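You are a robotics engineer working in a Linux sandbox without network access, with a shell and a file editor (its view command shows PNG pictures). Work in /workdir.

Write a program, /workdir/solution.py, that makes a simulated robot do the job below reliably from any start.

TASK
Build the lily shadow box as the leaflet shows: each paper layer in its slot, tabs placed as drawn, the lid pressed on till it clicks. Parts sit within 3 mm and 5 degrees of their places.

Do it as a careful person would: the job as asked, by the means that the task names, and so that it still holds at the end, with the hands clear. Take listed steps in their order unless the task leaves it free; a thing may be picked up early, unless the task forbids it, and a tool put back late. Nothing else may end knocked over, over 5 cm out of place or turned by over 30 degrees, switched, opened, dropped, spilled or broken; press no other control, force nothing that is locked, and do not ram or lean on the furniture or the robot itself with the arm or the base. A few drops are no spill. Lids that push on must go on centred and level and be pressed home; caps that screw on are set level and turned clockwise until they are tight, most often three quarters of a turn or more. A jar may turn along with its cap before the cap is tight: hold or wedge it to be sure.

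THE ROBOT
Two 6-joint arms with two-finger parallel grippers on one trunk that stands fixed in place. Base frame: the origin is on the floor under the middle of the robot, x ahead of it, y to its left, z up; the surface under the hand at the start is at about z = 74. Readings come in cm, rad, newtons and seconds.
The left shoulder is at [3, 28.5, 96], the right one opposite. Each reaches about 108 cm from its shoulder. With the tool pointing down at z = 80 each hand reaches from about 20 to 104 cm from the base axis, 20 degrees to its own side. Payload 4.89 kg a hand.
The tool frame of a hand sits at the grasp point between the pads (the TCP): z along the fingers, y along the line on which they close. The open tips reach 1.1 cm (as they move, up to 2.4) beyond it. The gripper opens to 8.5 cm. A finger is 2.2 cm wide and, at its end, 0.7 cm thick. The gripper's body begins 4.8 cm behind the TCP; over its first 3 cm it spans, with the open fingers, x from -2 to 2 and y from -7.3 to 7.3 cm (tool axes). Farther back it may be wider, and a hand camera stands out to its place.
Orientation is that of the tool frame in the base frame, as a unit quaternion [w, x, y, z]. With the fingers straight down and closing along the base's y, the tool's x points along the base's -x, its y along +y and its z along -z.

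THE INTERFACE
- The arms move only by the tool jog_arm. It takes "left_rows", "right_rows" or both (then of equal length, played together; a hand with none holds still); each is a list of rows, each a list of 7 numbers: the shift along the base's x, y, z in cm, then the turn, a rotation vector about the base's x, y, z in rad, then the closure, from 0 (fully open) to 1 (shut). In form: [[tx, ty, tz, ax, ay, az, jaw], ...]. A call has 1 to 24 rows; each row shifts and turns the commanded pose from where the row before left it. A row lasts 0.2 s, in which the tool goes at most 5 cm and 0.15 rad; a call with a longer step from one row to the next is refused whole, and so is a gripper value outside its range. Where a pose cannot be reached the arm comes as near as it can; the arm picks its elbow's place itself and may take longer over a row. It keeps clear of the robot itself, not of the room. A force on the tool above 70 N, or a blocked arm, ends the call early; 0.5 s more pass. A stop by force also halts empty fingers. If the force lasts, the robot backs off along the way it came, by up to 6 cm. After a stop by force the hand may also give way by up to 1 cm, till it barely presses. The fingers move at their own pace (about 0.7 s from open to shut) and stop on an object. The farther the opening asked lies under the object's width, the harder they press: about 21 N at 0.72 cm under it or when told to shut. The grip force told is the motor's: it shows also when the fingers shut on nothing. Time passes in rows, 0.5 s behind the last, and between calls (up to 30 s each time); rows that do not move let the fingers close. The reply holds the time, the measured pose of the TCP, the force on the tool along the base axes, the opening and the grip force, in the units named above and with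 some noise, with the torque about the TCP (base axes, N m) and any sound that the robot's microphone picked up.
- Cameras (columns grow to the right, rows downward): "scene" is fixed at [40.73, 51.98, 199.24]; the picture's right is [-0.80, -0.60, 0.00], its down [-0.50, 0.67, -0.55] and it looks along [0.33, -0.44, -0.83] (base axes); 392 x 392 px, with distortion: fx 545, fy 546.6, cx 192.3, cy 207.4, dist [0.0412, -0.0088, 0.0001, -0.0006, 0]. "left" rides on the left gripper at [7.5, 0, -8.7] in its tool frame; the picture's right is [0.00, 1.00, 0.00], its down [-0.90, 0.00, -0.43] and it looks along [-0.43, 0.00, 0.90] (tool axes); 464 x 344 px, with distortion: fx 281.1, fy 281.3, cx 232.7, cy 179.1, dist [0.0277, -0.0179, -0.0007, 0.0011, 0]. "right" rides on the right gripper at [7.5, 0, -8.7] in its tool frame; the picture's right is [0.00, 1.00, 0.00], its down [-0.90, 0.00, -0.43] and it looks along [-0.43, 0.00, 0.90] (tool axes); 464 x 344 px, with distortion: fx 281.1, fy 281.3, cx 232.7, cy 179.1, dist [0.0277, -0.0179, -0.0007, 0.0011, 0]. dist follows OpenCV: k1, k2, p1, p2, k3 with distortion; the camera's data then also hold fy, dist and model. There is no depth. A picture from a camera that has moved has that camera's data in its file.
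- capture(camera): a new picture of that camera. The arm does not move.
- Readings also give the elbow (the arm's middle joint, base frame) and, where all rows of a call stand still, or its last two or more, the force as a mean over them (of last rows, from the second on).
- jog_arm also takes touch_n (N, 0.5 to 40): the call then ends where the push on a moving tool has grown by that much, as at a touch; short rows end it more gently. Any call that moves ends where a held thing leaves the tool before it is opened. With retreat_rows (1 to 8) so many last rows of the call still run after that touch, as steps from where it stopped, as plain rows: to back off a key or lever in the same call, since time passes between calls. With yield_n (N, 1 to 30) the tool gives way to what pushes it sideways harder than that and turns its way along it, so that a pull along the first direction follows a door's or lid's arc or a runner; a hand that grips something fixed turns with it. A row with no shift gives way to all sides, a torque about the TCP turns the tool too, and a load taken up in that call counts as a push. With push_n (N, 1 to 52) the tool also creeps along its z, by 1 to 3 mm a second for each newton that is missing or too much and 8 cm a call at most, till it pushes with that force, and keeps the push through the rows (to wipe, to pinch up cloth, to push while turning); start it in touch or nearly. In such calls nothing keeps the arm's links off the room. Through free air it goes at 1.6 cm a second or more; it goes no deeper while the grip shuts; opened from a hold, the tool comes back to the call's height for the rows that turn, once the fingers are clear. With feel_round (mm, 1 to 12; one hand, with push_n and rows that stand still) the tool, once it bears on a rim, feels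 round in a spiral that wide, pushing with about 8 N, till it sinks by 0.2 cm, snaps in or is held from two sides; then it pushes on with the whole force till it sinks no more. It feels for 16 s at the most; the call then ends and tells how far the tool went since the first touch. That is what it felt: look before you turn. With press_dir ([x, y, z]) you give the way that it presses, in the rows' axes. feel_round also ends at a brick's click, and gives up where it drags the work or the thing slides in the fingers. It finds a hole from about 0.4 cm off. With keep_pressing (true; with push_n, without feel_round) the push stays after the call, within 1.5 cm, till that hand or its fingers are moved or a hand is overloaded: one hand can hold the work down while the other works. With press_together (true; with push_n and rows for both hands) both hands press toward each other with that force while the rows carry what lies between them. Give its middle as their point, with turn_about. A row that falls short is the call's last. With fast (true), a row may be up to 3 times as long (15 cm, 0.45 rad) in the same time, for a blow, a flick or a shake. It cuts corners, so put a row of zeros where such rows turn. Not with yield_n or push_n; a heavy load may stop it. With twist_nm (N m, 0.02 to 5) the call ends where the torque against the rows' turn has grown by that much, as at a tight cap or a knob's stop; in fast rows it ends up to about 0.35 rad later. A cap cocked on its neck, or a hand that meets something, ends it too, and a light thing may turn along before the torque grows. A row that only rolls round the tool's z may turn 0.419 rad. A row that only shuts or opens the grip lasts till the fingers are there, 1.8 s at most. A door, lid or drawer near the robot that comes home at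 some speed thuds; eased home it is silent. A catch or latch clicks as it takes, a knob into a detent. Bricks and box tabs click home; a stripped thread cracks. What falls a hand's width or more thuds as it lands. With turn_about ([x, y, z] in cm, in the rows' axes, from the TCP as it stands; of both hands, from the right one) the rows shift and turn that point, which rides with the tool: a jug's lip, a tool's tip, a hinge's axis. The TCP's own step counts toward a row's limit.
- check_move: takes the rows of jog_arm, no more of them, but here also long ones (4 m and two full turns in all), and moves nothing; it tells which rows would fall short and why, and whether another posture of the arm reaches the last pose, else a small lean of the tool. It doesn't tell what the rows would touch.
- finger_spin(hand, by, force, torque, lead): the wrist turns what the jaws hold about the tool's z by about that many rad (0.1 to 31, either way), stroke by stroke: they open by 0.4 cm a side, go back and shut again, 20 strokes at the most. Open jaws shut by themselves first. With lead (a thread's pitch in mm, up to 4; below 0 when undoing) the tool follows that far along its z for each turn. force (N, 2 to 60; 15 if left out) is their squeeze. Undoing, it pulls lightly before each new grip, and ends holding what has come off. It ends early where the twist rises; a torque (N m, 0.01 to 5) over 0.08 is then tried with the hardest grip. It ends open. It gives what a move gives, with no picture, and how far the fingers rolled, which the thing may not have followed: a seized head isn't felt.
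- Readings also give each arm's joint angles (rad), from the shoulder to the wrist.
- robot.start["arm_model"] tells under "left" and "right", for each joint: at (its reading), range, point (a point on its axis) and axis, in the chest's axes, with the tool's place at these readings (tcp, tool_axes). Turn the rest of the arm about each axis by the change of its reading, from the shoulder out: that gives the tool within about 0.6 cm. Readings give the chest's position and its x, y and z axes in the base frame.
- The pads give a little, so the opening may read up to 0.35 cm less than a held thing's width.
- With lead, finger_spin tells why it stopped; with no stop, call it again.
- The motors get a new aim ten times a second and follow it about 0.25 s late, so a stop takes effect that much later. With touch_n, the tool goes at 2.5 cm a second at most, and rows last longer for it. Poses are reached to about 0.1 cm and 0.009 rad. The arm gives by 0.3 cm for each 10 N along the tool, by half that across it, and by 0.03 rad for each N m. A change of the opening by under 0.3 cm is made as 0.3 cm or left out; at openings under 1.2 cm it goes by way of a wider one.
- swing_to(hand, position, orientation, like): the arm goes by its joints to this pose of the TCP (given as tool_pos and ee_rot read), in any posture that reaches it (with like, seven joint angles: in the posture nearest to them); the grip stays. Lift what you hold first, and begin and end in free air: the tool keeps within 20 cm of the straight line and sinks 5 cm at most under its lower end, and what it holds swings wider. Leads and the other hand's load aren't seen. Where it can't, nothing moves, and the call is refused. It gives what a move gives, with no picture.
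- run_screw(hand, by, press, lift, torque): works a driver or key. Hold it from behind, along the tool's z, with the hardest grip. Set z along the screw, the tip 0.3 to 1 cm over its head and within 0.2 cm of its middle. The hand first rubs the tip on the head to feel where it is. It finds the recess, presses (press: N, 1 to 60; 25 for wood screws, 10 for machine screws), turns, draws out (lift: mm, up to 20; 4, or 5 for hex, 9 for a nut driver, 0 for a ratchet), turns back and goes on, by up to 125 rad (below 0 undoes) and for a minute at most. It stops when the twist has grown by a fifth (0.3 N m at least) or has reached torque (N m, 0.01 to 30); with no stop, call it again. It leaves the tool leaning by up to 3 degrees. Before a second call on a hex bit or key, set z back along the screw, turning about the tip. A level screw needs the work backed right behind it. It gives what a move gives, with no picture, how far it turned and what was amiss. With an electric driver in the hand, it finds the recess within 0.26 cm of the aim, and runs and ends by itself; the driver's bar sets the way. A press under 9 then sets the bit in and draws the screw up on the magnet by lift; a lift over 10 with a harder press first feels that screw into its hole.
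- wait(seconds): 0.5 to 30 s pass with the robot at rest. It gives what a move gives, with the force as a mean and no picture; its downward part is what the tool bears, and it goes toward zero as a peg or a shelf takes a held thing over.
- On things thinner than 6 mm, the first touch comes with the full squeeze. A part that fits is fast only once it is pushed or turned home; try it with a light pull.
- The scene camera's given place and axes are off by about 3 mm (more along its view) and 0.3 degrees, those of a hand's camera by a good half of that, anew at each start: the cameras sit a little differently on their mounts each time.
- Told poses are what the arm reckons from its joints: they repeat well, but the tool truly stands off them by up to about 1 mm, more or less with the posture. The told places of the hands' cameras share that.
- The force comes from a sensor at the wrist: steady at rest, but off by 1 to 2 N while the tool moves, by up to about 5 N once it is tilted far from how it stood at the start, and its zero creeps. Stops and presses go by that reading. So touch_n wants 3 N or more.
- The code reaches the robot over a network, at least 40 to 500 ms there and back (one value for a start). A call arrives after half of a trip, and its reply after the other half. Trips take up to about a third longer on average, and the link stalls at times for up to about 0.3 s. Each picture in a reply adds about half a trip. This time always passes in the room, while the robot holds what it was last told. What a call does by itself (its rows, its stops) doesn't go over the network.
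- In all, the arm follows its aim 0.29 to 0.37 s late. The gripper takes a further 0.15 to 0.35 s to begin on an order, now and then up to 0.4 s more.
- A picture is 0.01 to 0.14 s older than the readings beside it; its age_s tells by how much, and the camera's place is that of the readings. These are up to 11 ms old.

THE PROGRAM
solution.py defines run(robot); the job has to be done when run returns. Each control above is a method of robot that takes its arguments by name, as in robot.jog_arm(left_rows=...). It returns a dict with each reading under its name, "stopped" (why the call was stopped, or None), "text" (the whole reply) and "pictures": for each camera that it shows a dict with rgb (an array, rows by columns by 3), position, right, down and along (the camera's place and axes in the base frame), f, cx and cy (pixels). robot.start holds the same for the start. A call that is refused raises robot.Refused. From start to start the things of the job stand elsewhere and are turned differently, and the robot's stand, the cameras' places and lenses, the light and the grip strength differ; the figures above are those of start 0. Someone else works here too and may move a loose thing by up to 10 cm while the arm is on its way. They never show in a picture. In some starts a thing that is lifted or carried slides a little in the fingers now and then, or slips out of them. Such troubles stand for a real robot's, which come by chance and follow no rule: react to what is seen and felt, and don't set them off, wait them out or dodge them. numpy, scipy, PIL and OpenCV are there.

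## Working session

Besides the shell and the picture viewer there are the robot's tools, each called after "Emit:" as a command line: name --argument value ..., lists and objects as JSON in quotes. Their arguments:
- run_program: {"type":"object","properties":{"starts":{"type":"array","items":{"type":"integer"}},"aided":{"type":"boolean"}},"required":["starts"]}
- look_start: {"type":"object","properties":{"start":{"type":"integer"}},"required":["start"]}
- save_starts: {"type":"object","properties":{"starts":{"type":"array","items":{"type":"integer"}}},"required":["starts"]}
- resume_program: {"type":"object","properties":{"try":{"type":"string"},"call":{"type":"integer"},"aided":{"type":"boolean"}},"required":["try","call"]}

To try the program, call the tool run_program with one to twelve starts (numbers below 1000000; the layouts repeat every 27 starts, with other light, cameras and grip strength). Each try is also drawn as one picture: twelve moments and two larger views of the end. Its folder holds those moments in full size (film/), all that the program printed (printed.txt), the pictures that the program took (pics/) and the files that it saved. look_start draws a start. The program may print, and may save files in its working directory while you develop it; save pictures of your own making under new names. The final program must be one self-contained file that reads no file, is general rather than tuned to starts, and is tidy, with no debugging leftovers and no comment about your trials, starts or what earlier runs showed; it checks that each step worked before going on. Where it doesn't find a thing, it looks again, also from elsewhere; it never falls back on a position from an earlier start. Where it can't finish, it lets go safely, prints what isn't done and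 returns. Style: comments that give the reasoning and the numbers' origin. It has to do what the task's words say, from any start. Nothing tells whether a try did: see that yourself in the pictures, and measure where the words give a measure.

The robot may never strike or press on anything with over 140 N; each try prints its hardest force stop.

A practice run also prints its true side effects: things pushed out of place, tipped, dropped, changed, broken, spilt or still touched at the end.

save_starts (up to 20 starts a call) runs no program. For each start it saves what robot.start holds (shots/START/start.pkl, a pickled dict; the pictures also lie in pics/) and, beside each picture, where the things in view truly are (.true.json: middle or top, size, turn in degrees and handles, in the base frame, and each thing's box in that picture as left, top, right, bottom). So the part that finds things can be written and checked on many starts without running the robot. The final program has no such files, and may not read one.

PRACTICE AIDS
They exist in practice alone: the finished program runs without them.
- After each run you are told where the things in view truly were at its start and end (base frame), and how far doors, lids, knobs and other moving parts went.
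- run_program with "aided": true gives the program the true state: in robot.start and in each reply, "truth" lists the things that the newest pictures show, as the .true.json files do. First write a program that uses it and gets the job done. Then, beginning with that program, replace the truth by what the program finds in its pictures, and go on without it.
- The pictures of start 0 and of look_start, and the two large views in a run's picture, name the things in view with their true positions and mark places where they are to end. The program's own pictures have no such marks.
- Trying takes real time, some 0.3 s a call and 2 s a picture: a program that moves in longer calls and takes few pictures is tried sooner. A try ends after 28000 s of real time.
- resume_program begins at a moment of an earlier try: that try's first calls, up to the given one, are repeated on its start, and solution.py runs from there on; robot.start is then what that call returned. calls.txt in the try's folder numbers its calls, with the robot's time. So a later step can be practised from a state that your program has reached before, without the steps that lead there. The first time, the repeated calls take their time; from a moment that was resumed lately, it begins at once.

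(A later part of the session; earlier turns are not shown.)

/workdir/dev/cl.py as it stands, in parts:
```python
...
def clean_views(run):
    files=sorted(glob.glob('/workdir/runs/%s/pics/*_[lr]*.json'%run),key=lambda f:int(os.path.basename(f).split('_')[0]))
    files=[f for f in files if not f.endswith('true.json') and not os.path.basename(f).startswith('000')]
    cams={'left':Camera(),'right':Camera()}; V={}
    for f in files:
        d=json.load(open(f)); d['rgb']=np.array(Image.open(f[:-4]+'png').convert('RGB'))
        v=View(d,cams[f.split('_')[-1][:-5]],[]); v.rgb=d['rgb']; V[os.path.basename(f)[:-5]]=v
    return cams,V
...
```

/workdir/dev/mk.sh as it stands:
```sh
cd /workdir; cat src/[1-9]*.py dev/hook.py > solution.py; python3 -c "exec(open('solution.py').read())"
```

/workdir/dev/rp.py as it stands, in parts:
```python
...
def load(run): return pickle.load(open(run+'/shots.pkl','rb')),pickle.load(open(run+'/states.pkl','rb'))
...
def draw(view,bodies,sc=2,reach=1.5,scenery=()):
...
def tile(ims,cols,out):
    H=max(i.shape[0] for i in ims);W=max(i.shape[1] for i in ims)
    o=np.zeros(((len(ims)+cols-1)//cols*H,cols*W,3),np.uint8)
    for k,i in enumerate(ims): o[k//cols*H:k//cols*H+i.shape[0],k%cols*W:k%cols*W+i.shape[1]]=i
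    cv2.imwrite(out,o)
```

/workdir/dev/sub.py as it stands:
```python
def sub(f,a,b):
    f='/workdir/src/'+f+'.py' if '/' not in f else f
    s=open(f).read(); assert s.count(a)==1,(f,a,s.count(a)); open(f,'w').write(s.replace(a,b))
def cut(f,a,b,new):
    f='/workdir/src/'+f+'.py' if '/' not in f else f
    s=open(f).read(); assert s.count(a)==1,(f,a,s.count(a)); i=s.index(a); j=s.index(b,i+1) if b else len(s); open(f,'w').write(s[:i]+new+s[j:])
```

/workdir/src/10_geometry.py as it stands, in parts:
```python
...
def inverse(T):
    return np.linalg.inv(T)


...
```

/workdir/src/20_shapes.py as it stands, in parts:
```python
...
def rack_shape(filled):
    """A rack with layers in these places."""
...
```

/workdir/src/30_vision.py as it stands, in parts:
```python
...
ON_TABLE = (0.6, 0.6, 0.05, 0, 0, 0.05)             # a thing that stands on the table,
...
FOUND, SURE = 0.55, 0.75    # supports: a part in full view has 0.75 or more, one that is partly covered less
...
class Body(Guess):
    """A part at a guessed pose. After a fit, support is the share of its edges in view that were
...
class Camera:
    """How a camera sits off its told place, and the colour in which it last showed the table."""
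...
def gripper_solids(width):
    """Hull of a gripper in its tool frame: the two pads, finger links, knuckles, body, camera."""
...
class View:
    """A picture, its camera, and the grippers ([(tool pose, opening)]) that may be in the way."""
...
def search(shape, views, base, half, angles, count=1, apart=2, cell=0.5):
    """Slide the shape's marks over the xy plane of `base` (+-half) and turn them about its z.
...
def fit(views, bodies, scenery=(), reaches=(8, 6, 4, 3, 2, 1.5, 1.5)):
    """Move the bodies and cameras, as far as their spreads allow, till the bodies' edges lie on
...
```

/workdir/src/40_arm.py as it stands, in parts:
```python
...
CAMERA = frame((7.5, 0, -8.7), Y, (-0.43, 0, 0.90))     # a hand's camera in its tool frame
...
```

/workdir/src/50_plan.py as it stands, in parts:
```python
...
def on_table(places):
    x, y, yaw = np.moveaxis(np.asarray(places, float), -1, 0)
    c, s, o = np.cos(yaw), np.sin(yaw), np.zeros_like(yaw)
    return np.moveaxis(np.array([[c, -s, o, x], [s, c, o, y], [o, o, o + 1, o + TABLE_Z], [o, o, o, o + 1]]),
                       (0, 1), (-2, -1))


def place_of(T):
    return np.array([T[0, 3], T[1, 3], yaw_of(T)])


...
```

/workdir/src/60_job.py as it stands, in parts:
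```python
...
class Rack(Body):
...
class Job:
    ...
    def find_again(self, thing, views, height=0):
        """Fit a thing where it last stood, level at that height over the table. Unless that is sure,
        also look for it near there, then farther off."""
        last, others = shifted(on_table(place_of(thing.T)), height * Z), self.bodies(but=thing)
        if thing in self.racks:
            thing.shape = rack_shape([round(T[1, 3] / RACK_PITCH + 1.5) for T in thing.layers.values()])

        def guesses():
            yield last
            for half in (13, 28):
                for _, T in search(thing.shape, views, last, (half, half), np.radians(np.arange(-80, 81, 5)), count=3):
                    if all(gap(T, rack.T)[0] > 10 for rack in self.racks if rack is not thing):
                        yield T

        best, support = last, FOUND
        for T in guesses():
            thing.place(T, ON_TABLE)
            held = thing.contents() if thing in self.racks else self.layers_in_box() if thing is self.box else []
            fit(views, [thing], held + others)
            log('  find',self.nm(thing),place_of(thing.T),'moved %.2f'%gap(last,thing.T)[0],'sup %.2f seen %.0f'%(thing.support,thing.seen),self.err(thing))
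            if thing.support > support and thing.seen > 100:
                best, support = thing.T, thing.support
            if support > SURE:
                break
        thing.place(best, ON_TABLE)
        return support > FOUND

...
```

View /workdir/view/b.png

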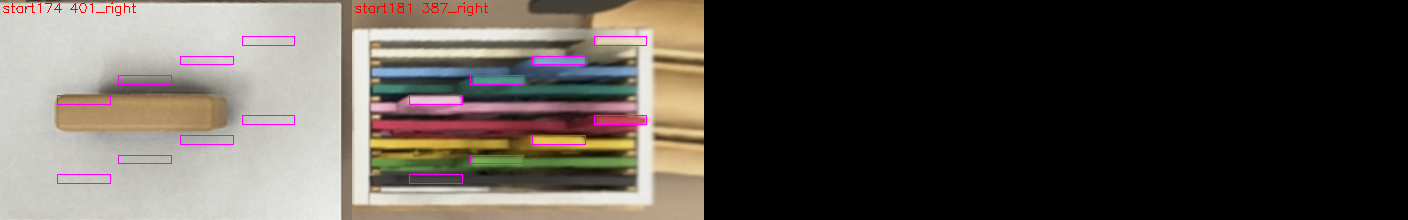

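Emit:
run_program --starts '[48213,907351,13877,562904,731146,250039,99418,684572,345661,820793,417285,5930]'

```text
start 48213: the program ran to its end; ended at 734 s after 378 calls; force stops 0; side effects: none; picture: runs/042_start48213/film.png
truly, at the start (base frame, cm): shadow box middle [88.7, -0.1, 80.4], turned 34.0 degrees; black paper layer middle [76.2, -27.6, 81.6], turned -102.0 degrees; green paper layer middle [79.6, 22.9, 81.6], turned -76.0 degrees; yellow paper layer middle [88.0, -30.2, 81.6], turned -102.0 degrees; red paper layer middle [68.4, 20.1, 81.6], turned -76.0 degrees; pink paper layer middle [82.1, -28.9, 81.6], turned -102.0 degrees; teal paper layer middle [85.4, 24.4, 81.6], turned -76.0 degrees; blue paper layer middle [74.2, 21.6, 81.6], turned -76.0 degrees; cream paper layer middle [70.4, -26.4, 81.6], turned -102.0 degrees; shadow box lid middle [70.0, -6.0, 76.9], turned -120.0 degrees; slotted rack middle [76.9, 22.3, 75.1], turned -76.0 degrees
truly, at the end (base frame, cm): shadow box middle [72.6, 0.0, 80.4], turned 90.0 degrees; shadow box lid middle [72.6, 0.0, 88.9], turned -90.0 degrees

start 907351: the program ran to its end; ended at 891 s after 398 calls; force stops 0; side effects: none; picture: runs/042_start907351/film.png
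truly, at the start (base frame, cm): shadow box middle [83.8, -6.7, 80.4], turned 69.0 degrees; black paper layer middle [77.6, -29.5, 81.6], turned -84.0 degrees; green paper layer middle [91.8, 18.4, 81.6], turned -76.0 degrees; yellow paper layer middle [89.6, -28.3, 81.6], turned -84.0 degrees; red paper layer middle [80.6, 15.7, 81.6], turned -76.0 degrees; pink paper layer middle [83.6, -28.9, 81.6], turned -84.0 degrees; teal paper layer middle [97.7, 19.9, 81.6], turned -76.0 degrees; blue paper layer middle [86.5, 17.1, 81.6], turned -76.0 degrees; cream paper layer middle [71.7, -30.1, 81.6], turned -84.0 degrees; shadow box lid middle [68.6, 0.4, 76.9], turned -79.0 degrees; slotted rack middle [80.4, -29.2, 75.1], turned -84.0 degrees; slotted rack middle [89.2, 17.8, 75.1], turned -76.0 degrees
truly, at the end (base frame, cm): shadow box middle [71.3, -1.9, 80.4], turned 90.0 degrees; shadow box lid middle [71.3, -1.9, 88.9], turned -90.0 degrees

start 13877: the program ran to its end; ended at 872 s after 395 calls; force stops 0; side effects: none; picture: runs/042_start13877/film.png
truly, at the start (base frame, cm): shadow box middle [92.3, 5.3, 80.4], turned -30.0 degrees; black paper layer middle [74.0, -18.4, 81.6], turned -113.0 degrees; green paper layer middle [77.4, 24.0, 81.6], turned -93.0 degrees; yellow paper layer middle [85.0, -23.1, 81.6], turned -113.0 degrees; red paper layer middle [65.9, 24.6, 81.6], turned -93.0 degrees; pink paper layer middle [79.5, -20.8, 81.6], turned -113.0 degrees; teal paper layer middle [83.4, 23.6, 81.6], turned -93.0 degrees; blue paper layer middle [71.9, 24.3, 81.6], turned -93.0 degrees; cream paper layer middle [68.4, -16.1, 81.6], turned -113.0 degrees; shadow box lid middle [72.4, 6.8, 76.9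], turned -170.0 degrees; slotted rack middle [74.7, 24.1, 75.1], turned -93.0 degrees; slotted rack middle [76.5, -19.5, 75.1], turned -113.0 degrees
truly, at the end (base frame, cm): shadow box middle [72.3, 3.8, 80.4], turned 90.0 degrees; shadow box lid middle [72.3, 3.8, 88.9], turned 90.0 degrees

start 562904: the program ran to its end; ended at 727 s after 404 calls; force stops 0; side effects: none; picture: runs/042_start562904/film.png
truly, at the start (base frame, cm): shadow box middle [85.1, 15.0, 80.4], turned -129.0 degrees; black paper layer middle [76.6, -19.6, 81.6], turned -101.0 degrees; green paper layer middle [83.8, 37.1, 81.6], turned -100.0 degrees; yellow paper layer middle [88.4, -21.8, 81.6], turned -101.0 degrees; red paper layer middle [72.4, 39.0, 81.6], turned -100.0 degrees; pink paper layer middle [82.5, -20.7, 81.6], turned -101.0 degrees; teal paper layer middle [89.7, 36.1, 81.6], turned -100.0 degrees; blue paper layer middle [78.3, 38.0, 81.6], turned -100.0 degrees; cream paper layer middle [70.7, -18.5, 81.6], turned -101.0 degrees; shadow box lid middle [67.1, 16.6, 76.9], turned -108.0 degrees; slotted rack middle [81.1, 37.5, 75.1], turned -100.0 degrees; slotted rack middle [79.3, -20.1, 75.1], turned -101.0 degrees
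truly, at the end (base frame, cm): shadow box middle [72.9, 2.0, 80.4], turned -90.0 degrees; black paper layer middle [69.8, 1.9, 81.8], turned -90.0 degrees; green paper layer middle [70.6, 1.9, 81.8], turned -90.0 degrees; shadow box lid middle [72.9, 2.0, 88.9], turned 90.0 degrees

start 731146: the program ran to its end; ended at 754 s after 378 calls; force stops 0; side effects: none; picture: runs/042_start731146/film.png
truly, at the start (base frame, cm): shadow box middle [92.6, 5.3, 80.4], turned 60.0 degrees; black paper layer middle [79.0, -30.0, 81.6], turned -101.0 degrees; green paper layer middle [77.1, 27.4, 81.6], turned -122.0 degrees; yellow paper layer middle [90.8, -32.2, 81.6], turned -101.0 degrees; red paper layer middle [67.3, 33.6, 81.6], turned -122.0 degrees; pink paper layer middle [84.9, -31.1, 81.6], turned -101.0 degrees; teal paper layer middle [82.2, 24.2, 81.6], turned -122.0 degrees; blue paper layer middle [72.4, 30.4, 81.6], turned -122.0 degrees; cream paper layer middle [73.1, -28.9, 81.6], turned -101.0 degrees; shadow box lid middle [73.7, 2.8, 76.9], turned -102.0 degrees; slotted rack middle [74.8, 28.9, 75.1], turned -122.0 degrees
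truly, at the end (base frame, cm): shadow box middle [73.9, 2.1, 80.4], turned 90.0 degrees; shadow box lid middle [73.9, 2.1, 88.9], turned -90.0 degrees; slotted rack middle [74.8, 28.9, 75.1], turned -122.0 degrees

start 250039: the program ran to its end; ended at 1031 s after 524 calls; force stops 0; side effects: none; picture: runs/042_start250039/film.png
truly, at the start (base frame, cm): shadow box middle [81.9, -1.2, 80.4], turned -93.0 degrees; black paper layer middle [82.9, -22.1, 81.6], turned -94.0 degrees; green paper layer middle [91.1, 22.8, 81.6], turned -85.0 degrees; yellow paper layer middle [94.9, -23.0, 81.6], turned -94.0 degrees; red paper layer middle [79.6, 21.8, 81.6], turned -85.0 degrees; pink paper layer middle [88.9, -22.6, 81.6], turned -94.0 degrees; teal paper layer middle [97.1, 23.3, 81.6], turned -85.0 degrees; blue paper layer middle [85.5, 22.3, 81.6], turned -85.0 degrees; cream paper layer middle [76.9, -21.7, 81.6], turned -94.0 degrees; shadow box lid middle [67.1, 1.9, 76.9], turned -112.0 degrees; slotted rack middle [85.7, -22.3, 75.1], turned -94.0 degrees
truly, at the end (base frame, cm): shadow box middle [73.4, 0.1, 80.4], turned -90.0 degrees; black paper layer middle [70.3, 0.0, 81.8], turned -90.0 degrees; green paper layer middle [71.1, 0.0, 81.8], turned -90.0 degrees; yellow paper layer middle [72.0, 0.0, 81.8], turned -90.0 degrees; shadow box lid middle [73.4, 0.1, 88.9], turned -90.0 degrees

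start 99418: the program ran to its end; ended at 1001 s after 502 calls; force stops 0; side effects: none; picture: runs/042_start99418/film.png
truly, at the start (base frame, cm): shadow box middle [88.8, 2.2, 80.4], turned 97.0 degrees; black paper layer middle [71.0, -26.3, 81.6], turned -80.0 degrees; green paper layer middle [86.2, 26.4, 81.6], turned -95.0 degrees; yellow paper layer middle [82.8, -24.1, 81.6], turned -80.0 degrees; red paper layer middle [74.7, 27.3, 81.6], turned -95.0 degrees; pink paper layer middle [76.9, -25.2, 81.6], turned -80.0 degrees; teal paper layer middle [92.2, 25.9, 81.6], turned -95.0 degrees; blue paper layer middle [80.6, 26.8, 81.6], turned -95.0 degrees; cream paper layer middle [65.1, -27.3, 81.6], turned -80.0 degrees; shadow box lid middle [73.1, -4.0, 76.9], turned 81.0 degrees; slotted rack middle [83.4, 26.6, 75.1], turned -95.0 degrees; slotted rack middle [73.7, -25.8, 75.1], turned -80.0 degrees
truly, at the end (base frame, cm): shadow box middle [73.4, 2.0, 80.4], turned 90.0 degrees; shadow box lid middle [73.4, 2.0, 88.9], turned 90.0 degrees; slotted rack middle [73.7, -25.8, 75.1], turned -80.0 degrees

start 684572: the program ran to its end; ended at 850 s after 398 calls; force stops 0; side effects: none; picture: runs/042_start684572/film.png
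truly, at the start (base frame, cm): shadow box middle [91.9, 4.0, 80.4], turned -113.0 degrees; black paper layer middle [79.4, -21.8, 81.6], turned -58.0 degrees; green paper layer middle [78.2, 26.9, 81.6], turned -88.0 degrees; yellow paper layer middle [89.6, -15.5, 81.6], turned -58.0 degrees; red paper layer middle [66.6, 26.6, 81.6], turned -88.0 degrees; pink paper layer middle [84.5, -18.7, 81.6], turned -58.0 degrees; teal paper layer middle [84.2, 27.1, 81.6], turned -88.0 degrees; blue paper layer middle [72.6, 26.7, 81.6], turned -88.0 degrees; cream paper layer middle [74.3, -24.9, 81.6], turned -58.0 degrees; shadow box lid middle [68.0, 7.7, 76.9], turned -103.0 degrees; slotted rack middle [75.4, 26.8, 75.1], turned -88.0 degrees; slotted rack middle [81.8, -20.3, 75.1], turned -58.0 degrees
truly, at the end (base frame, cm): shadow box middle [72.8, 0.0, 80.4], turned -90.0 degrees; black paper layer middle [69.7, 0.0, 81.8], turned -90.0 degrees; green paper layer middle [70.6, 0.1, 81.8], turned -90.0 degrees; yellow paper layer middle [71.5, 0.1, 81.8], turned -90.0 degrees; red paper layer middle [72.3, 0.1, 81.8], turned -90.0 degrees; shadow box lid middle [72.8, 0.0, 88.9], turned 90.0 degrees; slotted rack middle [75.4, 26.8, 75.1], turned -88.0 degrees

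start 345661: the program ran to its end; ended at 1243 s after 518 calls; force stops 0; side effects: none; picture: runs/042_start345661/film.png
truly, at the start (base frame, cm): shadow box middle [88.2, -5.6, 80.4], turned 113.0 degrees; black paper layer middle [80.5, -28.0, 81.6], turned -73.0 degrees; green paper layer middle [89.6, 26.6, 81.6], turned -116.0 degrees; yellow paper layer middle [92.0, -24.5, 81.6], turned -73.0 degrees; red paper layer middle [79.3, 31.7, 81.6], turned -116.0 degrees; pink paper layer middle [86.2, -26.2, 81.6], turned -73.0 degrees; teal paper layer middle [95.0, 24.0, 81.6], turned -116.0 degrees; blue paper layer middle [84.6, 29.1, 81.6], turned -116.0 degrees; cream paper layer middle [74.8, -29.8, 81.6], turned -73.0 degrees; shadow box lid middle [69.8, 1.0, 76.9], turned -147.0 degrees
truly, at the end (base frame, cm): shadow box middle [73.2, 1.9, 80.4], turned 90.0 degrees; shadow box lid middle [73.2, 1.9, 88.9], turned -90.0 degrees

start 820793: the program ran to its end; ended at 841 s after 445 calls; force stops 0; side effects: none; picture: runs/042_start820793/film.png
truly, at the start (base frame, cm): shadow box middle [90.6, -6.2, 80.4], turned 151.0 degrees; black paper layer middle [83.0, -31.4, 81.6], turned -70.0 degrees; green paper layer middle [88.0, 22.2, 81.6], turned -84.0 degrees; yellow paper layer middle [94.3, -27.4, 81.6], turned -70.0 degrees; red paper layer middle [76.5, 21.0, 81.6], turned -84.0 degrees; pink paper layer middle [88.7, -29.4, 81.6], turned -70.0 degrees; teal paper layer middle [93.9, 22.9, 81.6], turned -84.0 degrees; blue paper layer middle [82.4, 21.6, 81.6], turned -84.0 degrees; cream paper layer middle [77.4, -33.5, 81.6], turned -70.0 degrees; shadow box lid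 middle [69.2, -8.4, 76.9], turned 179.0 degrees; slotted rack middle [85.6, -30.5, 75.1], turned -70.0 degrees; slotted rack middle [85.2, 21.9, 75.1], turned -84.0 degrees
truly, at the end (base frame, cm): shadow box middle [72.3, -0.1, 80.4], turned 90.0 degrees; shadow box lid middle [72.3, -0.1, 88.9], turned -90.0 degrees
Not done: a rack is not back in its place. Not in place: no part.

start 417285: the program ran to its end; ended at 791 s after 359 calls; force stops 0; side effects: none; picture: runs/042_start417285/film.png
truly, at the start (base frame, cm): shadow box middle [85.3, -9.5, 80.4], turned -177.0 degrees; black paper layer middle [79.2, -37.0, 81.6], turned -106.0 degrees; green paper layer middle [76.6, 7.6, 81.6], turned -85.0 degrees; yellow paper layer middle [90.7, -40.4, 81.6], turned -106.0 degrees; red paper layer middle [65.0, 6.5, 81.6], turned -85.0 degrees; pink paper layer middle [84.9, -38.7, 81.6], turned -106.0 degrees; teal paper layer middle [82.5, 8.1, 81.6], turned -85.0 degrees; blue paper layer middle [71.0, 7.1, 81.6], turned -85.0 degrees; cream paper layer middle [73.4, -35.3, 81.6], turned -106.0 degrees; shadow box lid middle [68.2, -13.0, 76.9], turned -69.0 degrees; slotted rack middle [73.8, 7.3, 75.1], turned -85.0 degrees; slotted rack middle [81.8, -37.7, 75.1], turned -106.0 degrees
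truly, at the end (base frame, cm): shadow box middle [66.8, -11.9, 80.4], turned -90.0 degrees; black paper layer middle [63.6, -11.9, 81.8], turned -90.0 degrees; green paper layer middle [64.6, -11.9, 81.8], turned -90.0 degrees; yellow paper layer middle [65.5, -11.9, 81.8], turned -90.0 degrees; red paper layer middle [66.4, -11.9, 81.8], turned -90.0 degrees; pink paper layer middle [67.2, -11.9, 81.8], turned -90.0 degrees; teal paper layer middle [68.2, -11.9, 81.8], turned -90.0 degrees; blue paper layer middle [69.1, -11.9, 81.8], turned -90.0 degrees; shadow box lid middle [66.8, -11.9, 88.9], turned 90.0 degrees

start 5930: the program ran to its end; ended at 1181 s after 590 calls; force stops 0; side effects: none; picture: runs/042_start5930/film.png
truly, at the start (base frame, cm): shadow box middle [88.9, 4.0, 80.4], turned 87.0 degrees; black paper layer middle [87.3, -18.8, 81.6], turned -94.0 degrees; green paper layer middle [80.2, 29.1, 81.6], turned -88.0 degrees; yellow paper layer middle [99.3, -19.7, 81.6], turned -94.0 degrees; red paper layer middle [68.7, 28.7, 81.6], turned -88.0 degrees; pink paper layer middle [93.3, -19.2, 81.6], turned -94.0 degrees; teal paper layer middle [86.2, 29.3, 81.6], turned -88.0 degrees; blue paper layer middle [74.7, 28.9, 81.6], turned -88.0 degrees; cream paper layer middle [81.3, -18.3, 81.6], turned -94.0 degrees; shadow box lid middle [72.1, -0.2, 76.9], turned 136.0 degrees; slotted rack middle [77.4, 29.0, 75.1], turned -88.0 degrees
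truly, at the end (base frame, cm): shadow box middle [73.3, 1.9, 80.4], turned 90.0 degrees; shadow box lid middle [73.3, 1.9, 88.9], turned -90.0 degrees
```

```bash
cd /workdir; tail -75 runs/042_start820793/calls.txt | awk '{printf "%s:%s:%s ", $1,$2,substr($4,1,3)}'; echo; ls runs/042_start820793/pics | grep png | tail -22 | tr '\n' ' '; echo; ls runs/041_start174/pics | grep png | tail -20 | tr '\n' ' '; python - <<'E'
import glob,os,cv2,numpy as np
F=sorted(glob.glob('/workdir/runs/042_start820793/pics/*_[lr]*.png'),key=lambda f:int(os.path.basename(f).split('_')[0]))[-12:]
ims=[]
for f in F:
    i=cv2.resize(cv2.imread(f),None,fx=.75,fy=.75); cv2.putText(i,os.path.basename(f),(2,12),0,.45,(0,0,255),1); ims.append(i)
cv2.imwrite('/workdir/view/a.png',np.vstack([np.hstack(ims[k:k+4]) for k in (0,4,8)]))
E
```

```text
371:708.9:jog 372:710.3:jog 373:710.4:cap 374:713.7:jog 375:715.0:jog 376:716.0:jog 377:718.0:jog 378:719.5:jog 379:727.8:jog 380:730.1:jog 381:733.7:jog 382:733.8:cap 383:733.9:cap 384:735.2:jog 385:736.7:jog 386:736.8:cap 387:736.9:cap 388:738.2:jog 389:738.3:cap 390:738.4:cap 391:739.7:jog 392:739.8:cap 393:739.9:cap 394:741.2:jog 395:743.4:jog 396:746.0:jog 397:748.4:jog 398:749.4:jog 399:751.5:jog 400:752.9:jog 401:754.0:jog 402:754.0:cap 403:754.1:cap 404:758.0:jog 405:759.7:jog 406:760.7:jog 407:766.2:jog 408:767.8:jog 409:772.5:jog 410:772.5:cap 411:775.9:jog 412:777.4:jog 413:778.4:jog 414:780.7:jog 415:781.8:jog 416:783.2:jog 417:784.3:jog 418:785.9:jog 419:786.0:cap 420:788.1:jog 421:790.4:jog 422:795.1:jog 423:795.1:cap 424:797.2:jog 425:799.4:jog 426:804.2:jog 427:804.2:cap 428:808.1:jog 429:809.5:jog 430:810.6:jog 431:814.0:jog 432:815.0:jog 433:816.3:jog 434:817.3:jog 435:819.0:jog 436:819.0:cap 437:821.2:jog 438:823.5:jog 439:828.2:jog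 440:828.3:cap 441:830.8:jog 442:832.4:wai 443:833.4:jog 444:836.3:jog 445:840.5:jog 
399_left.png 402_right.png 403_left.png 411_left.png 412_right.png 420_right.png 429_right.png 430_left.png 433_right.png 434_left.png 436_right.png 437_left.png 439_right.png 440_left.png 450_left.png 451_right.png 458_right.png 468_right.png 472_right.png 476_right.png 485_right.png 490_right.png 
335_right.png 344_right.png 345_left.png 348_right.png 349_left.png 352_right.png 353_left.png 361_left.png 362_right.png 370_right.png 380_right.png 381_left.png 384_right.png 385_left.png 387_right.png 388_left.png 390_right.png 391_left.png 400_left.png 401_right.png 
```

View /workdir/view/a.png

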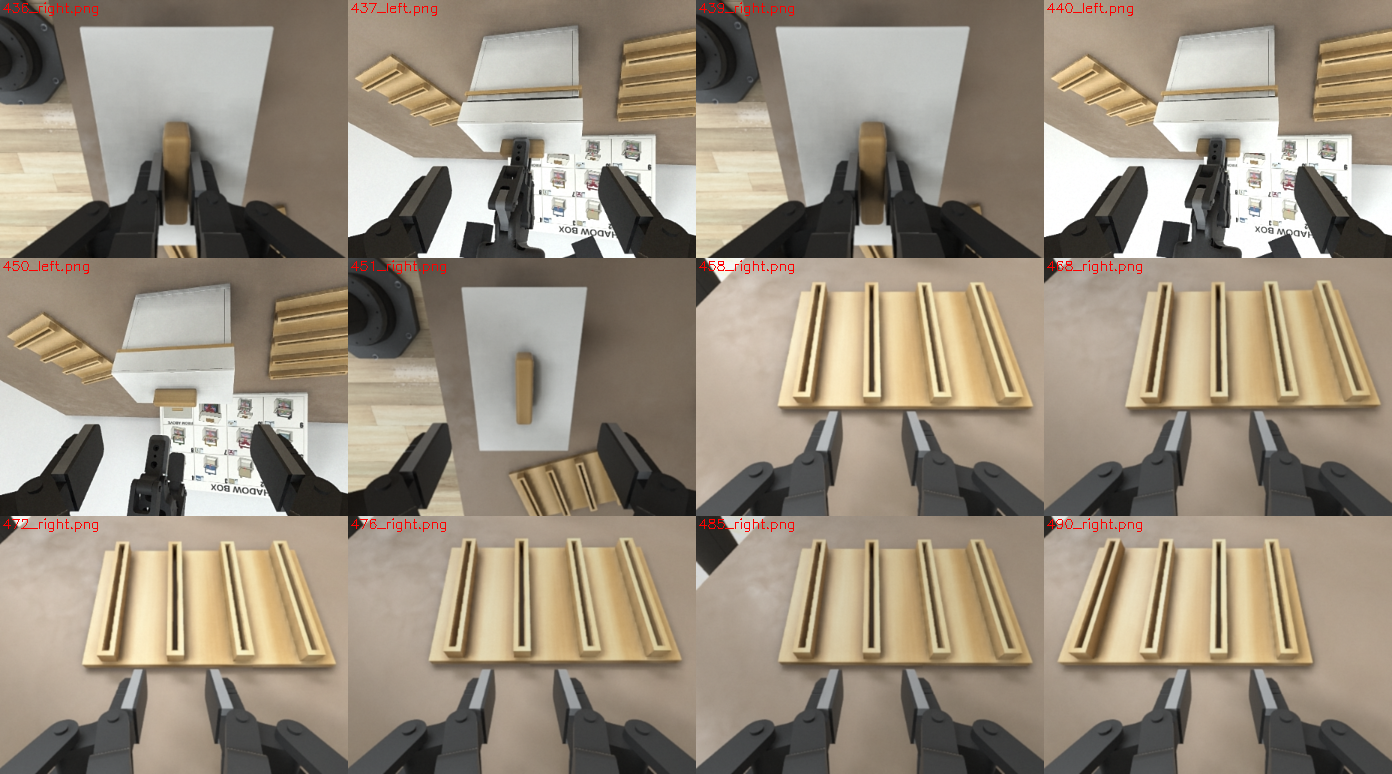

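```bash
cd /workdir; cat dev/cl.py; cat > /tmp/a.py <<'E'
exec(open('/workdir/dev/rp.py').read())
from PIL import Image
run='042_start820793'; cam=Camera()
def V(n):
    f='/workdir/runs/%s/pics/%s.json'%(run,n); d=json.load(open(f)); d['rgb']=np.array(Image.open(f[:-4]+'png').convert('RGB'))
    v=View(d,cam,[]); T=v.told@inverse(CAMERA); v.blockers=[(T,gripper_solids(3.7)[:-1]+[[-.2],[.2]])]; return v,T
for f in sorted(glob.glob('/workdir/runs/%s/pics/*_right.json'%run),key=lambda f:int(os.path.basename(f).split('_')[0]))[1:-7]: V(os.path.basename(f)[:-5])
sh=rack_shape([]); ims=[]
for n in ('458','468','472','476','485','490'):
    v,T=V(n+'_right'); print(n,'tool',T[:3,3],cam.table_tint)
    c=search(sh,[v],on_table([83,-30,np.radians(-70)]),(13,13),np.radians(np.arange(-80,81,5)),count=3)
    for s,G in c+[(0,on_table([85.6,-30.5,np.radians(-70)]))]:
        b=Body(sh,G,ON_TABLE); fit([v],[b]); print('   %.2f'%s,place_of(G),'->',place_of(b.T),'sup %.2f seen %.0f'%(b.support,b.seen))
    ims.append(draw(v,[b],1))
tile(ims,3,'/workdir/view/a.png')
E
python /tmp/a.py
```

```text
# offline views of clean runs
exec(open('/workdir/dev/rp.py').read())
from PIL import Image
def clean_views(run):
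    files=sorted(glob.glob('/workdir/runs/%s/pics/*_[lr]*.json'%run),key=lambda f:int(os.path.basename(f).split('_')[0]))
    files=[f for f in files if not f.endswith('true.json') and not os.path.basename(f).startswith('000')]
    cams={'left':Camera(),'right':Camera()}; V={}
    for f in files:
        d=json.load(open(f)); d['rgb']=np.array(Image.open(f[:-4]+'png').convert('RGB'))
        v=View(d,cams[f.split('_')[-1][:-5]],[]); v.rgb=d['rgb']; V[os.path.basename(f)[:-5]]=v
    return cams,V
def crop(v,P,half=40,sc=4,marks=()):
    c=v.project(np.array([P]))[0][0]
    M=np.array([[sc,0,(half-c[0])*sc],[0,sc,(half-c[1])*sc]],np.float32)
    im=cv2.warpAffine(np.ascontiguousarray(v.rgb[...,::-1]),M,(2*half*sc,2*half*sc),flags=cv2.INTER_CUBIC)
    for pts,col in marks:
        for p in v.project(pts)[0]: cv2.circle(im,tuple(np.round((p-c+half)*sc).astype(int)),1,col,-1)
    return im
458 tool [ 83.77 -43.07  81.26] [ 0.1  -0.11  1.02]
   0.53 [ 82.53 -30.17  -1.22] -> [ 82.62 -30.29  -1.24] sup 0.65 seen 1335
   0.40 [ 85.35 -29.14  -1.22] -> [ 85.39 -29.54  -1.24] sup 0.23 seen 442
   0.36 [ 79.71 -31.2   -1.22] -> [ 80.33 -31.29  -1.24] sup 0.28 seen 590
   0.00 [ 85.6  -30.5   -1.22] -> [ 85.2  -29.87  -1.24] sup 0.25 seen 476
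468 tool [ 87.08 -43.22  81.29] [ 0.09 -0.11  1.01]
   0.55 [ 85.86 -30.55  -1.22] -> [ 85.61 -30.58  -1.21] sup 0.71 seen 1465
   0.36 [ 91.5  -28.5   -1.22] -> [ 91.22 -28.48  -1.21] sup 0.66 seen 1065
   0.36 [ 88.21 -29.7   -1.22] -> [ 88.31 -29.67  -1.21] sup 0.20 seen 383
   0.00 [ 85.6  -30.5   -1.22] -> [ 85.61 -30.58  -1.21] sup 0.71 seen 1465
472 tool [ 87.13 -43.24  81.38] [ 0.09 -0.11  1.03]
   0.56 [ 85.86 -30.55  -1.22] -> [ 85.63 -30.59  -1.21] sup 0.71 seen 1467
   0.37 [ 91.5  -28.5   -1.22] -> [ 91.25 -28.49  -1.21] sup 0.66 seen 1063
   0.34 [ 88.21 -29.7   -1.22] -> [ 88.34 -29.67  -1.21] sup 0.21 seen 395
   0.00 [ 85.6  -30.5   -1.22] -> [ 85.63 -30.59  -1.21] sup 0.71 seen 1467
476 tool [ 87.29 -43.51  81.28] [ 0.09 -0.11  1.01]
   0.56 [ 85.86 -30.55  -1.22] -> [ 85.61 -30.57  -1.21] sup 0.69 seen 1420
   0.37 [ 91.5  -28.5   -1.22] -> [ 91.23 -28.46  -1.21] sup 0.62 seen 1013
   0.37 [ 88.21 -29.7   -1.22] -> [ 88.32 -29.67  -1.21] sup 0.19 seen 362
   0.00 [ 85.6  -30.5   -1.22] -> [ 85.61 -30.57  -1.21] sup 0.69 seen 1427
485 tool [ 81.55 -45.71  81.26] [ 0.1  -0.11  0.99]
   0.57 [ 80.4  -33.08  -1.22] -> [ 80.19 -32.89  -1.23] sup 0.73 seen 1512
   0.38 [ 77.58 -34.1   -1.22] -> [ 77.87 -33.8   -1.23] sup 0.31 seen 641
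   0.38 [ 83.21 -32.05  -1.22] -> [ 83.19 -32.2   -1.23] sup 0.29 seen 527
   0.00 [ 85.6  -30.5   -1.22] -> [ 85.83 -30.87  -1.23] sup 0.69 seen 1108
490 tool [ 87.2  -43.58  81.23] [ 0.1  -0.12  1.01]
   0.60 [ 80.4  -33.08  -1.22] -> [ 80.17 -32.85  -1.23] sup 0.76 seen 1571
   0.37 [ 86.97 -30.68  -1.22] -> [ 86.7  -30.48  -1.23] sup 0.35 seen 714
   0.36 [ 83.21 -32.05  -1.22] -> [ 82.75 -31.91  -1.23] sup 0.24 seen 486
   0.00 [ 85.6  -30.5   -1.22] -> [ 85.82 -30.84  -1.23] sup 0.51 seen 1047
```

View /workdir/view/a.png

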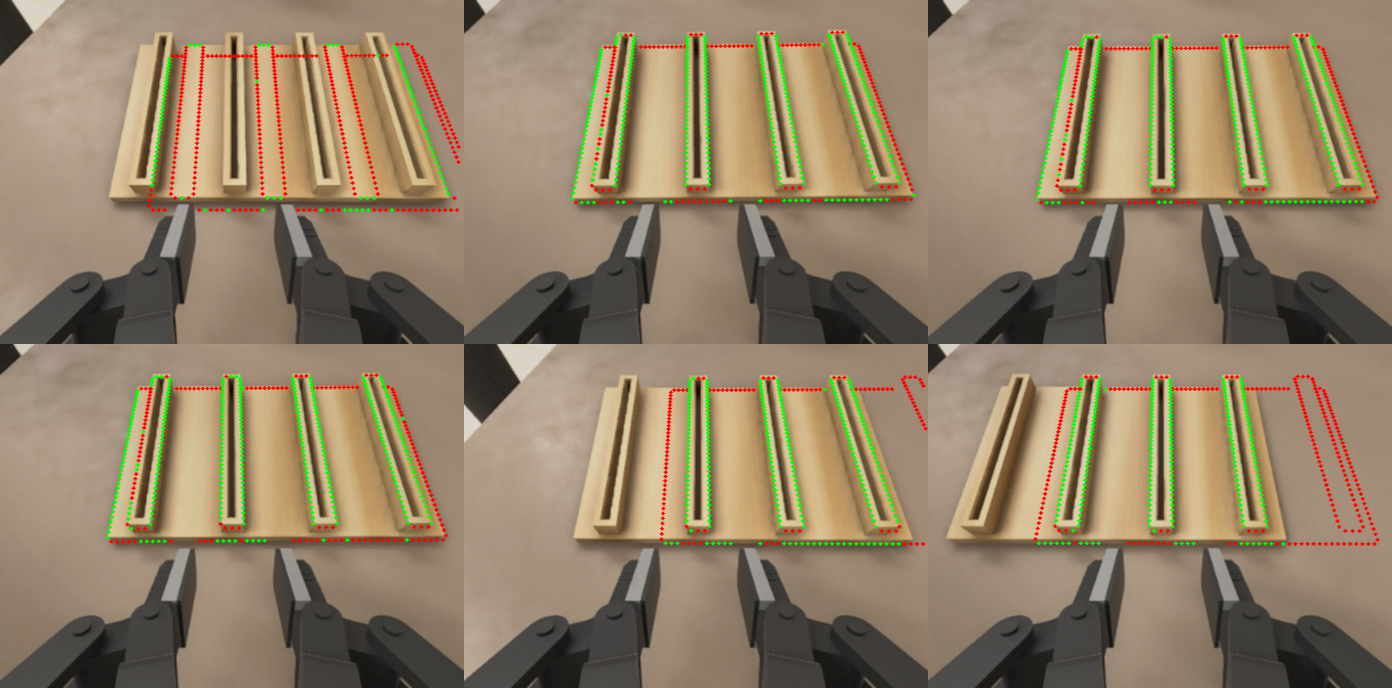

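```bash
cd /workdir; cat > dev/findstat.py <<'E'
import glob,re,numpy as np,itertools
n=multi=0; sup={}
for f in sorted(glob.glob('runs/0[2-4]*/log.txt')):
    rows=[]
    for l in open(f):
        m=re.match(r'\s*(\d+)   find (.*?) \[(.*?)\] moved ([\d.]+) sup ([\d.]+) seen (\d+)(?: err \[(.*?)\])?',l)
        if m: rows.append((m[1],m[2],float(m[4]),float(m[5]),int(m[6]),np.hypot(*np.array(m[7].split(),float)[:2]) if m[7] else -1))
    for k,g in itertools.groupby(rows,key=lambda r:r[:2]):
        g=list(g); n+=1
        if 0<=g[0][5]<.5: sup.setdefault(k[1][:4] if 'rack' in k[1] else k[1],[]).append(g[0][3])
        ok=[r for r in g if r[3]>.55 and r[4]>100]
        if len(g)>1: multi+=1
        if len(ok)>1:
            a=max(ok,key=lambda r:r[3]); b=max(ok,key=lambda r:r[3]*r[4])
            if abs(a[2]-b[2])>.5 or a[5]>1 or b[5]>1: print(f.split('/')[1],k,'sup:',a[2:5],'%.1f'%a[5],' prod:',b[2:5],'%.1f'%b[5])
print(n,multi)
for k,v in sup.items(): print(k,len(v),np.percentile(v,[0,1,5,25,50]))
E
python dev/findstat.py; grep -h -A3 "slide rack" runs/04*_*/log.txt runs/039*/log.txt | grep "find rack" | awk '{for(i=1;i<=NF;i++) if($i=="sup") printf "%s ",$(i+1)}' | tr ' ' '\n' | sort | head -12 | tr '\n' ' '
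```

```text
033_start22 ('868', 'rack left') sup: (0.48, 0.72, 1554) 1.0  prod: (0.48, 0.72, 1554) 1.0
3203 117
shadow box lid 122 [0.95   0.9521 0.97   0.9925 1.    ]
shadow box 1342 [0.35 0.67 0.9  0.96 0.98]
rack 1665 [0.42   0.6664 0.74   0.83   0.88  ]
0.18 0.25 0.28 0.46 0.66 0.66 0.68 0.69 0.69 0.70 0.70 0.70 
```

```bash
cd /workdir; python - <<'E'
exec(open('dev/sub.py').read())
sub('60_job',"""        best, support = last, FOUND
""","""        best, support, seen = last, 0, 0
""")
sub('60_job',"""            if thing.support > support and thing.seen > 100:
                best, support = thing.T, thing.support
""","""            # A rack's rails also fit one rail off, but over less length.
            if thing.support > FOUND and thing.seen > 100 and thing.support * thing.seen > support * seen:
                best, support, seen = thing.T, thing.support, thing.seen
""")
E
cat > /tmp/a.py <<'E'
exec(open('/workdir/dev/cl.py').read())
cams,V=clean_views('042_start820793')
class J(Job):
    def __init__(s): pass
    def bodies(s,but=None): return []
j=J(); j.box=None
for n,p in (('458',(82.6,-30.3)),('468',(85.6,-30.5)),('472',(85.6,-30.5)),('472',(91.2,-28.5)),('476',(85.6,-30.5)),('485',(80.2,-32.9)),('485',(85.8,-30.9)),('490',(80.2,-32.9)),('490',(85.8,-30.9))):
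    v=V[n+'_right']; v.blockers=[(v.told@inverse(CAMERA),gripper_solids(3.7)[:-1]+[[-.2],[.2]])]
    r=Rack(on_table([*p,-1.22])); j.racks=[r]
    print(n,p,j.find_again(r,[v]),place_of(r.T))
E
python /tmp/a.py; OMP_NUM_THREADS=1 python dev/check.py view/b.png 041_start174:72.3,0.1,-90:362_right 042_start48213:72.6,0,90 042_start907351:71.3,-1.9,90 042_start13877:72.3,3.8,90 042_start562904:72.9,2,-90 042_start731146:73.9,2.1,90 042_start250039:73.4,0.1,-90 042_start99418:73.4,2,90 042_start684572:72.8,0,-90 042_start345661:73.2,1.9,90 042_start820793:72.3,-0.1,90 042_start417285:66.8,-11.9,-90 042_start5930:73.3,1.9,90;  for r in runs/042_*; do echo -n "$r $(grep -c wait $r/calls.txt); "; done; sh dev/mk.sh
```

```text
458 (82.6, -30.3) True [ 82.58 -30.17  -1.24]
468 (85.6, -30.5) True [ 85.61 -30.58  -1.21]
472 (85.6, -30.5) True [ 85.63 -30.59  -1.21]
472 (91.2, -28.5) True [ 85.63 -30.59  -1.21]
476 (85.6, -30.5) True [ 85.61 -30.57  -1.21]
485 (80.2, -32.9) True [ 80.19 -32.88  -1.23]
485 (85.8, -30.9) True [ 80.19 -32.88  -1.23]
490 (80.2, -32.9) True [ 80.17 -32.85  -1.23]
490 (85.8, -30.9) True [ 80.17 -32.85  -1.23]
041_start174 362_right [0.4 0.9 0.9 0.9 1.  1.  0.9 0.3] 0.95
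042_start48213 383_right [0.6 0.9 1.  1.  1.  1.  0.9 0.9] 1.00
042_start907351 390_right [0.8 0.9 0.9 1.  1.  1.  0.9 0.9] 1.00
042_start13877 403_right [0.5 0.9 0.9 1.  1.  1.  0.9 0.9] 0.99
042_start562904 411_right [0.9 0.9 0.9 1.  1.  1.  0.9 0.9] 0.98
042_start731146 380_right [0.6 0.9 0.9 1.  1.  1.  0.9 0.9] 0.99
042_start250039 401_right [0.7 0.9 0.9 0.9 1.  1.  0.9 0.9] 0.93
042_start99418 513_right [0.9 0.9 0.9 0.1 1.  0.8 0.8 0.9] 0.99
042_start684572 404_right [0.9 0.9 0.9 1.  1.  1.  0.9 0.9] 0.97
042_start345661 507_right [0.8 0.9 0.9 1.  1.  0.9 0.8 0.9] 1.00
042_start820793 412_right [0.7 0.9 1.  1.  1.  1.  0.9 1. ] 1.00
042_start417285 362_right [0.9 0.9 0.9 0.8 1.  0.9 0.8 0.9] 0.98
042_start5930 587_right [0.3 0.9 1.  1.  1.  1.  0.9 0.9] 1.00
runs/042_start13877 1; runs/042_start250039 3; runs/042_start345661 3; runs/042_start417285 1; runs/042_start48213 1; runs/042_start562904 2; runs/042_start5930 5; runs/042_start684572 2; runs/042_start731146 1; runs/042_start820793 1; runs/042_start907351 1; runs/042_start99418 4; 
```

View /workdir/view/b.png

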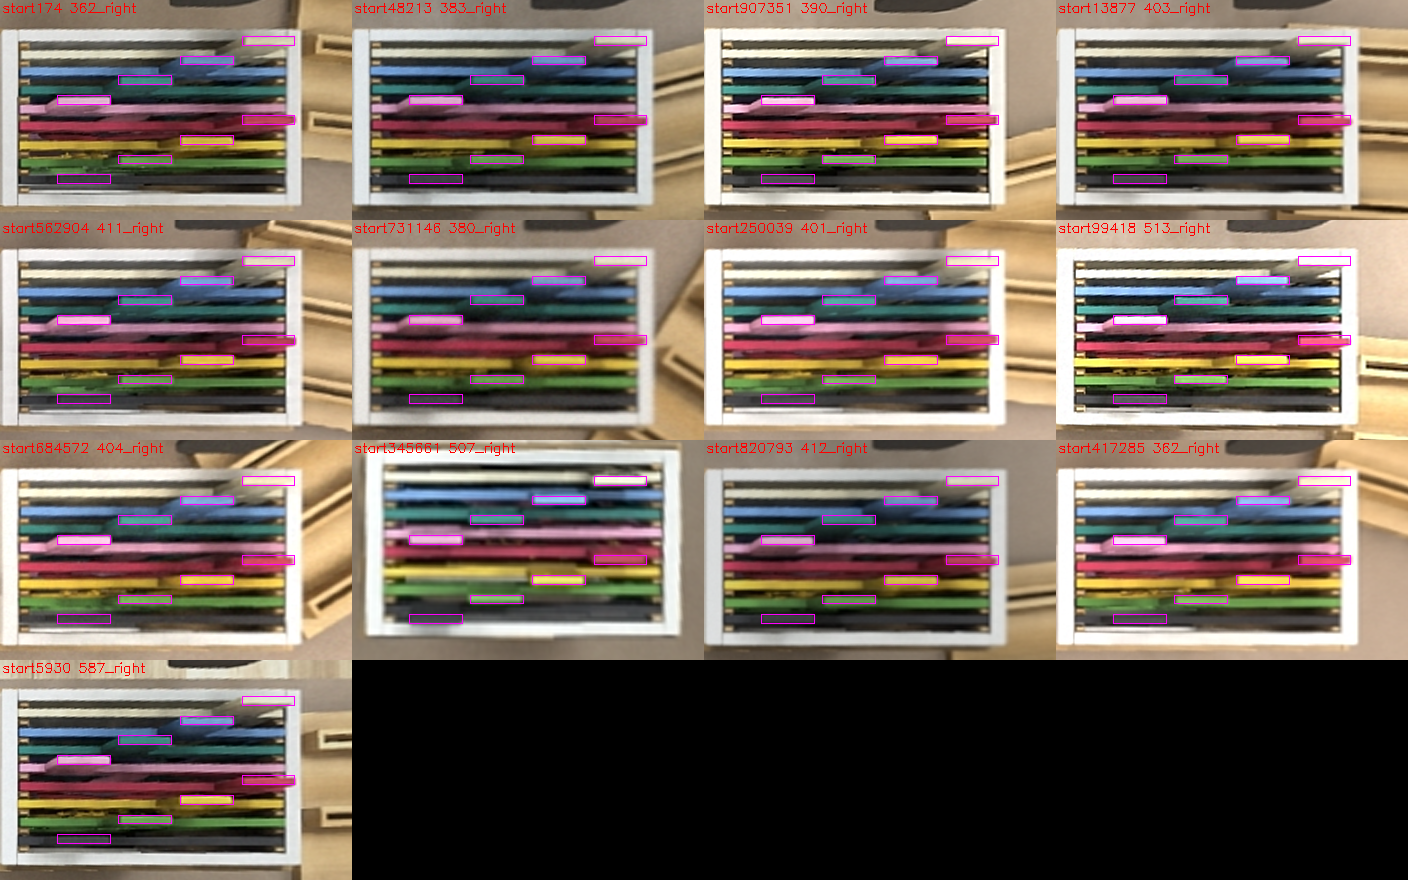

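```bash
cd /workdir && ls && ls runs | tail -20 && wc -l src/* solution.py
```

```text
dev
old
pics
runs
shots
solution.py
src
start0
view
041_start175
041_start176
041_start177
041_start178
041_start179
041_start180
041_start181
041_start182
042_start13877
042_start250039
042_start345661
042_start417285
042_start48213
042_start562904
042_start5930
042_start684572
042_start731146
042_start820793
042_start907351
042_start99418
    83 src/10_geometry.py
   219 src/20_shapes.py
   445 src/30_vision.py
   217 src/40_arm.py
   308 src/45_grips.py
   124 src/50_plan.py
   747 src/60_job.py
  2204 solution.py
  4347 total
```

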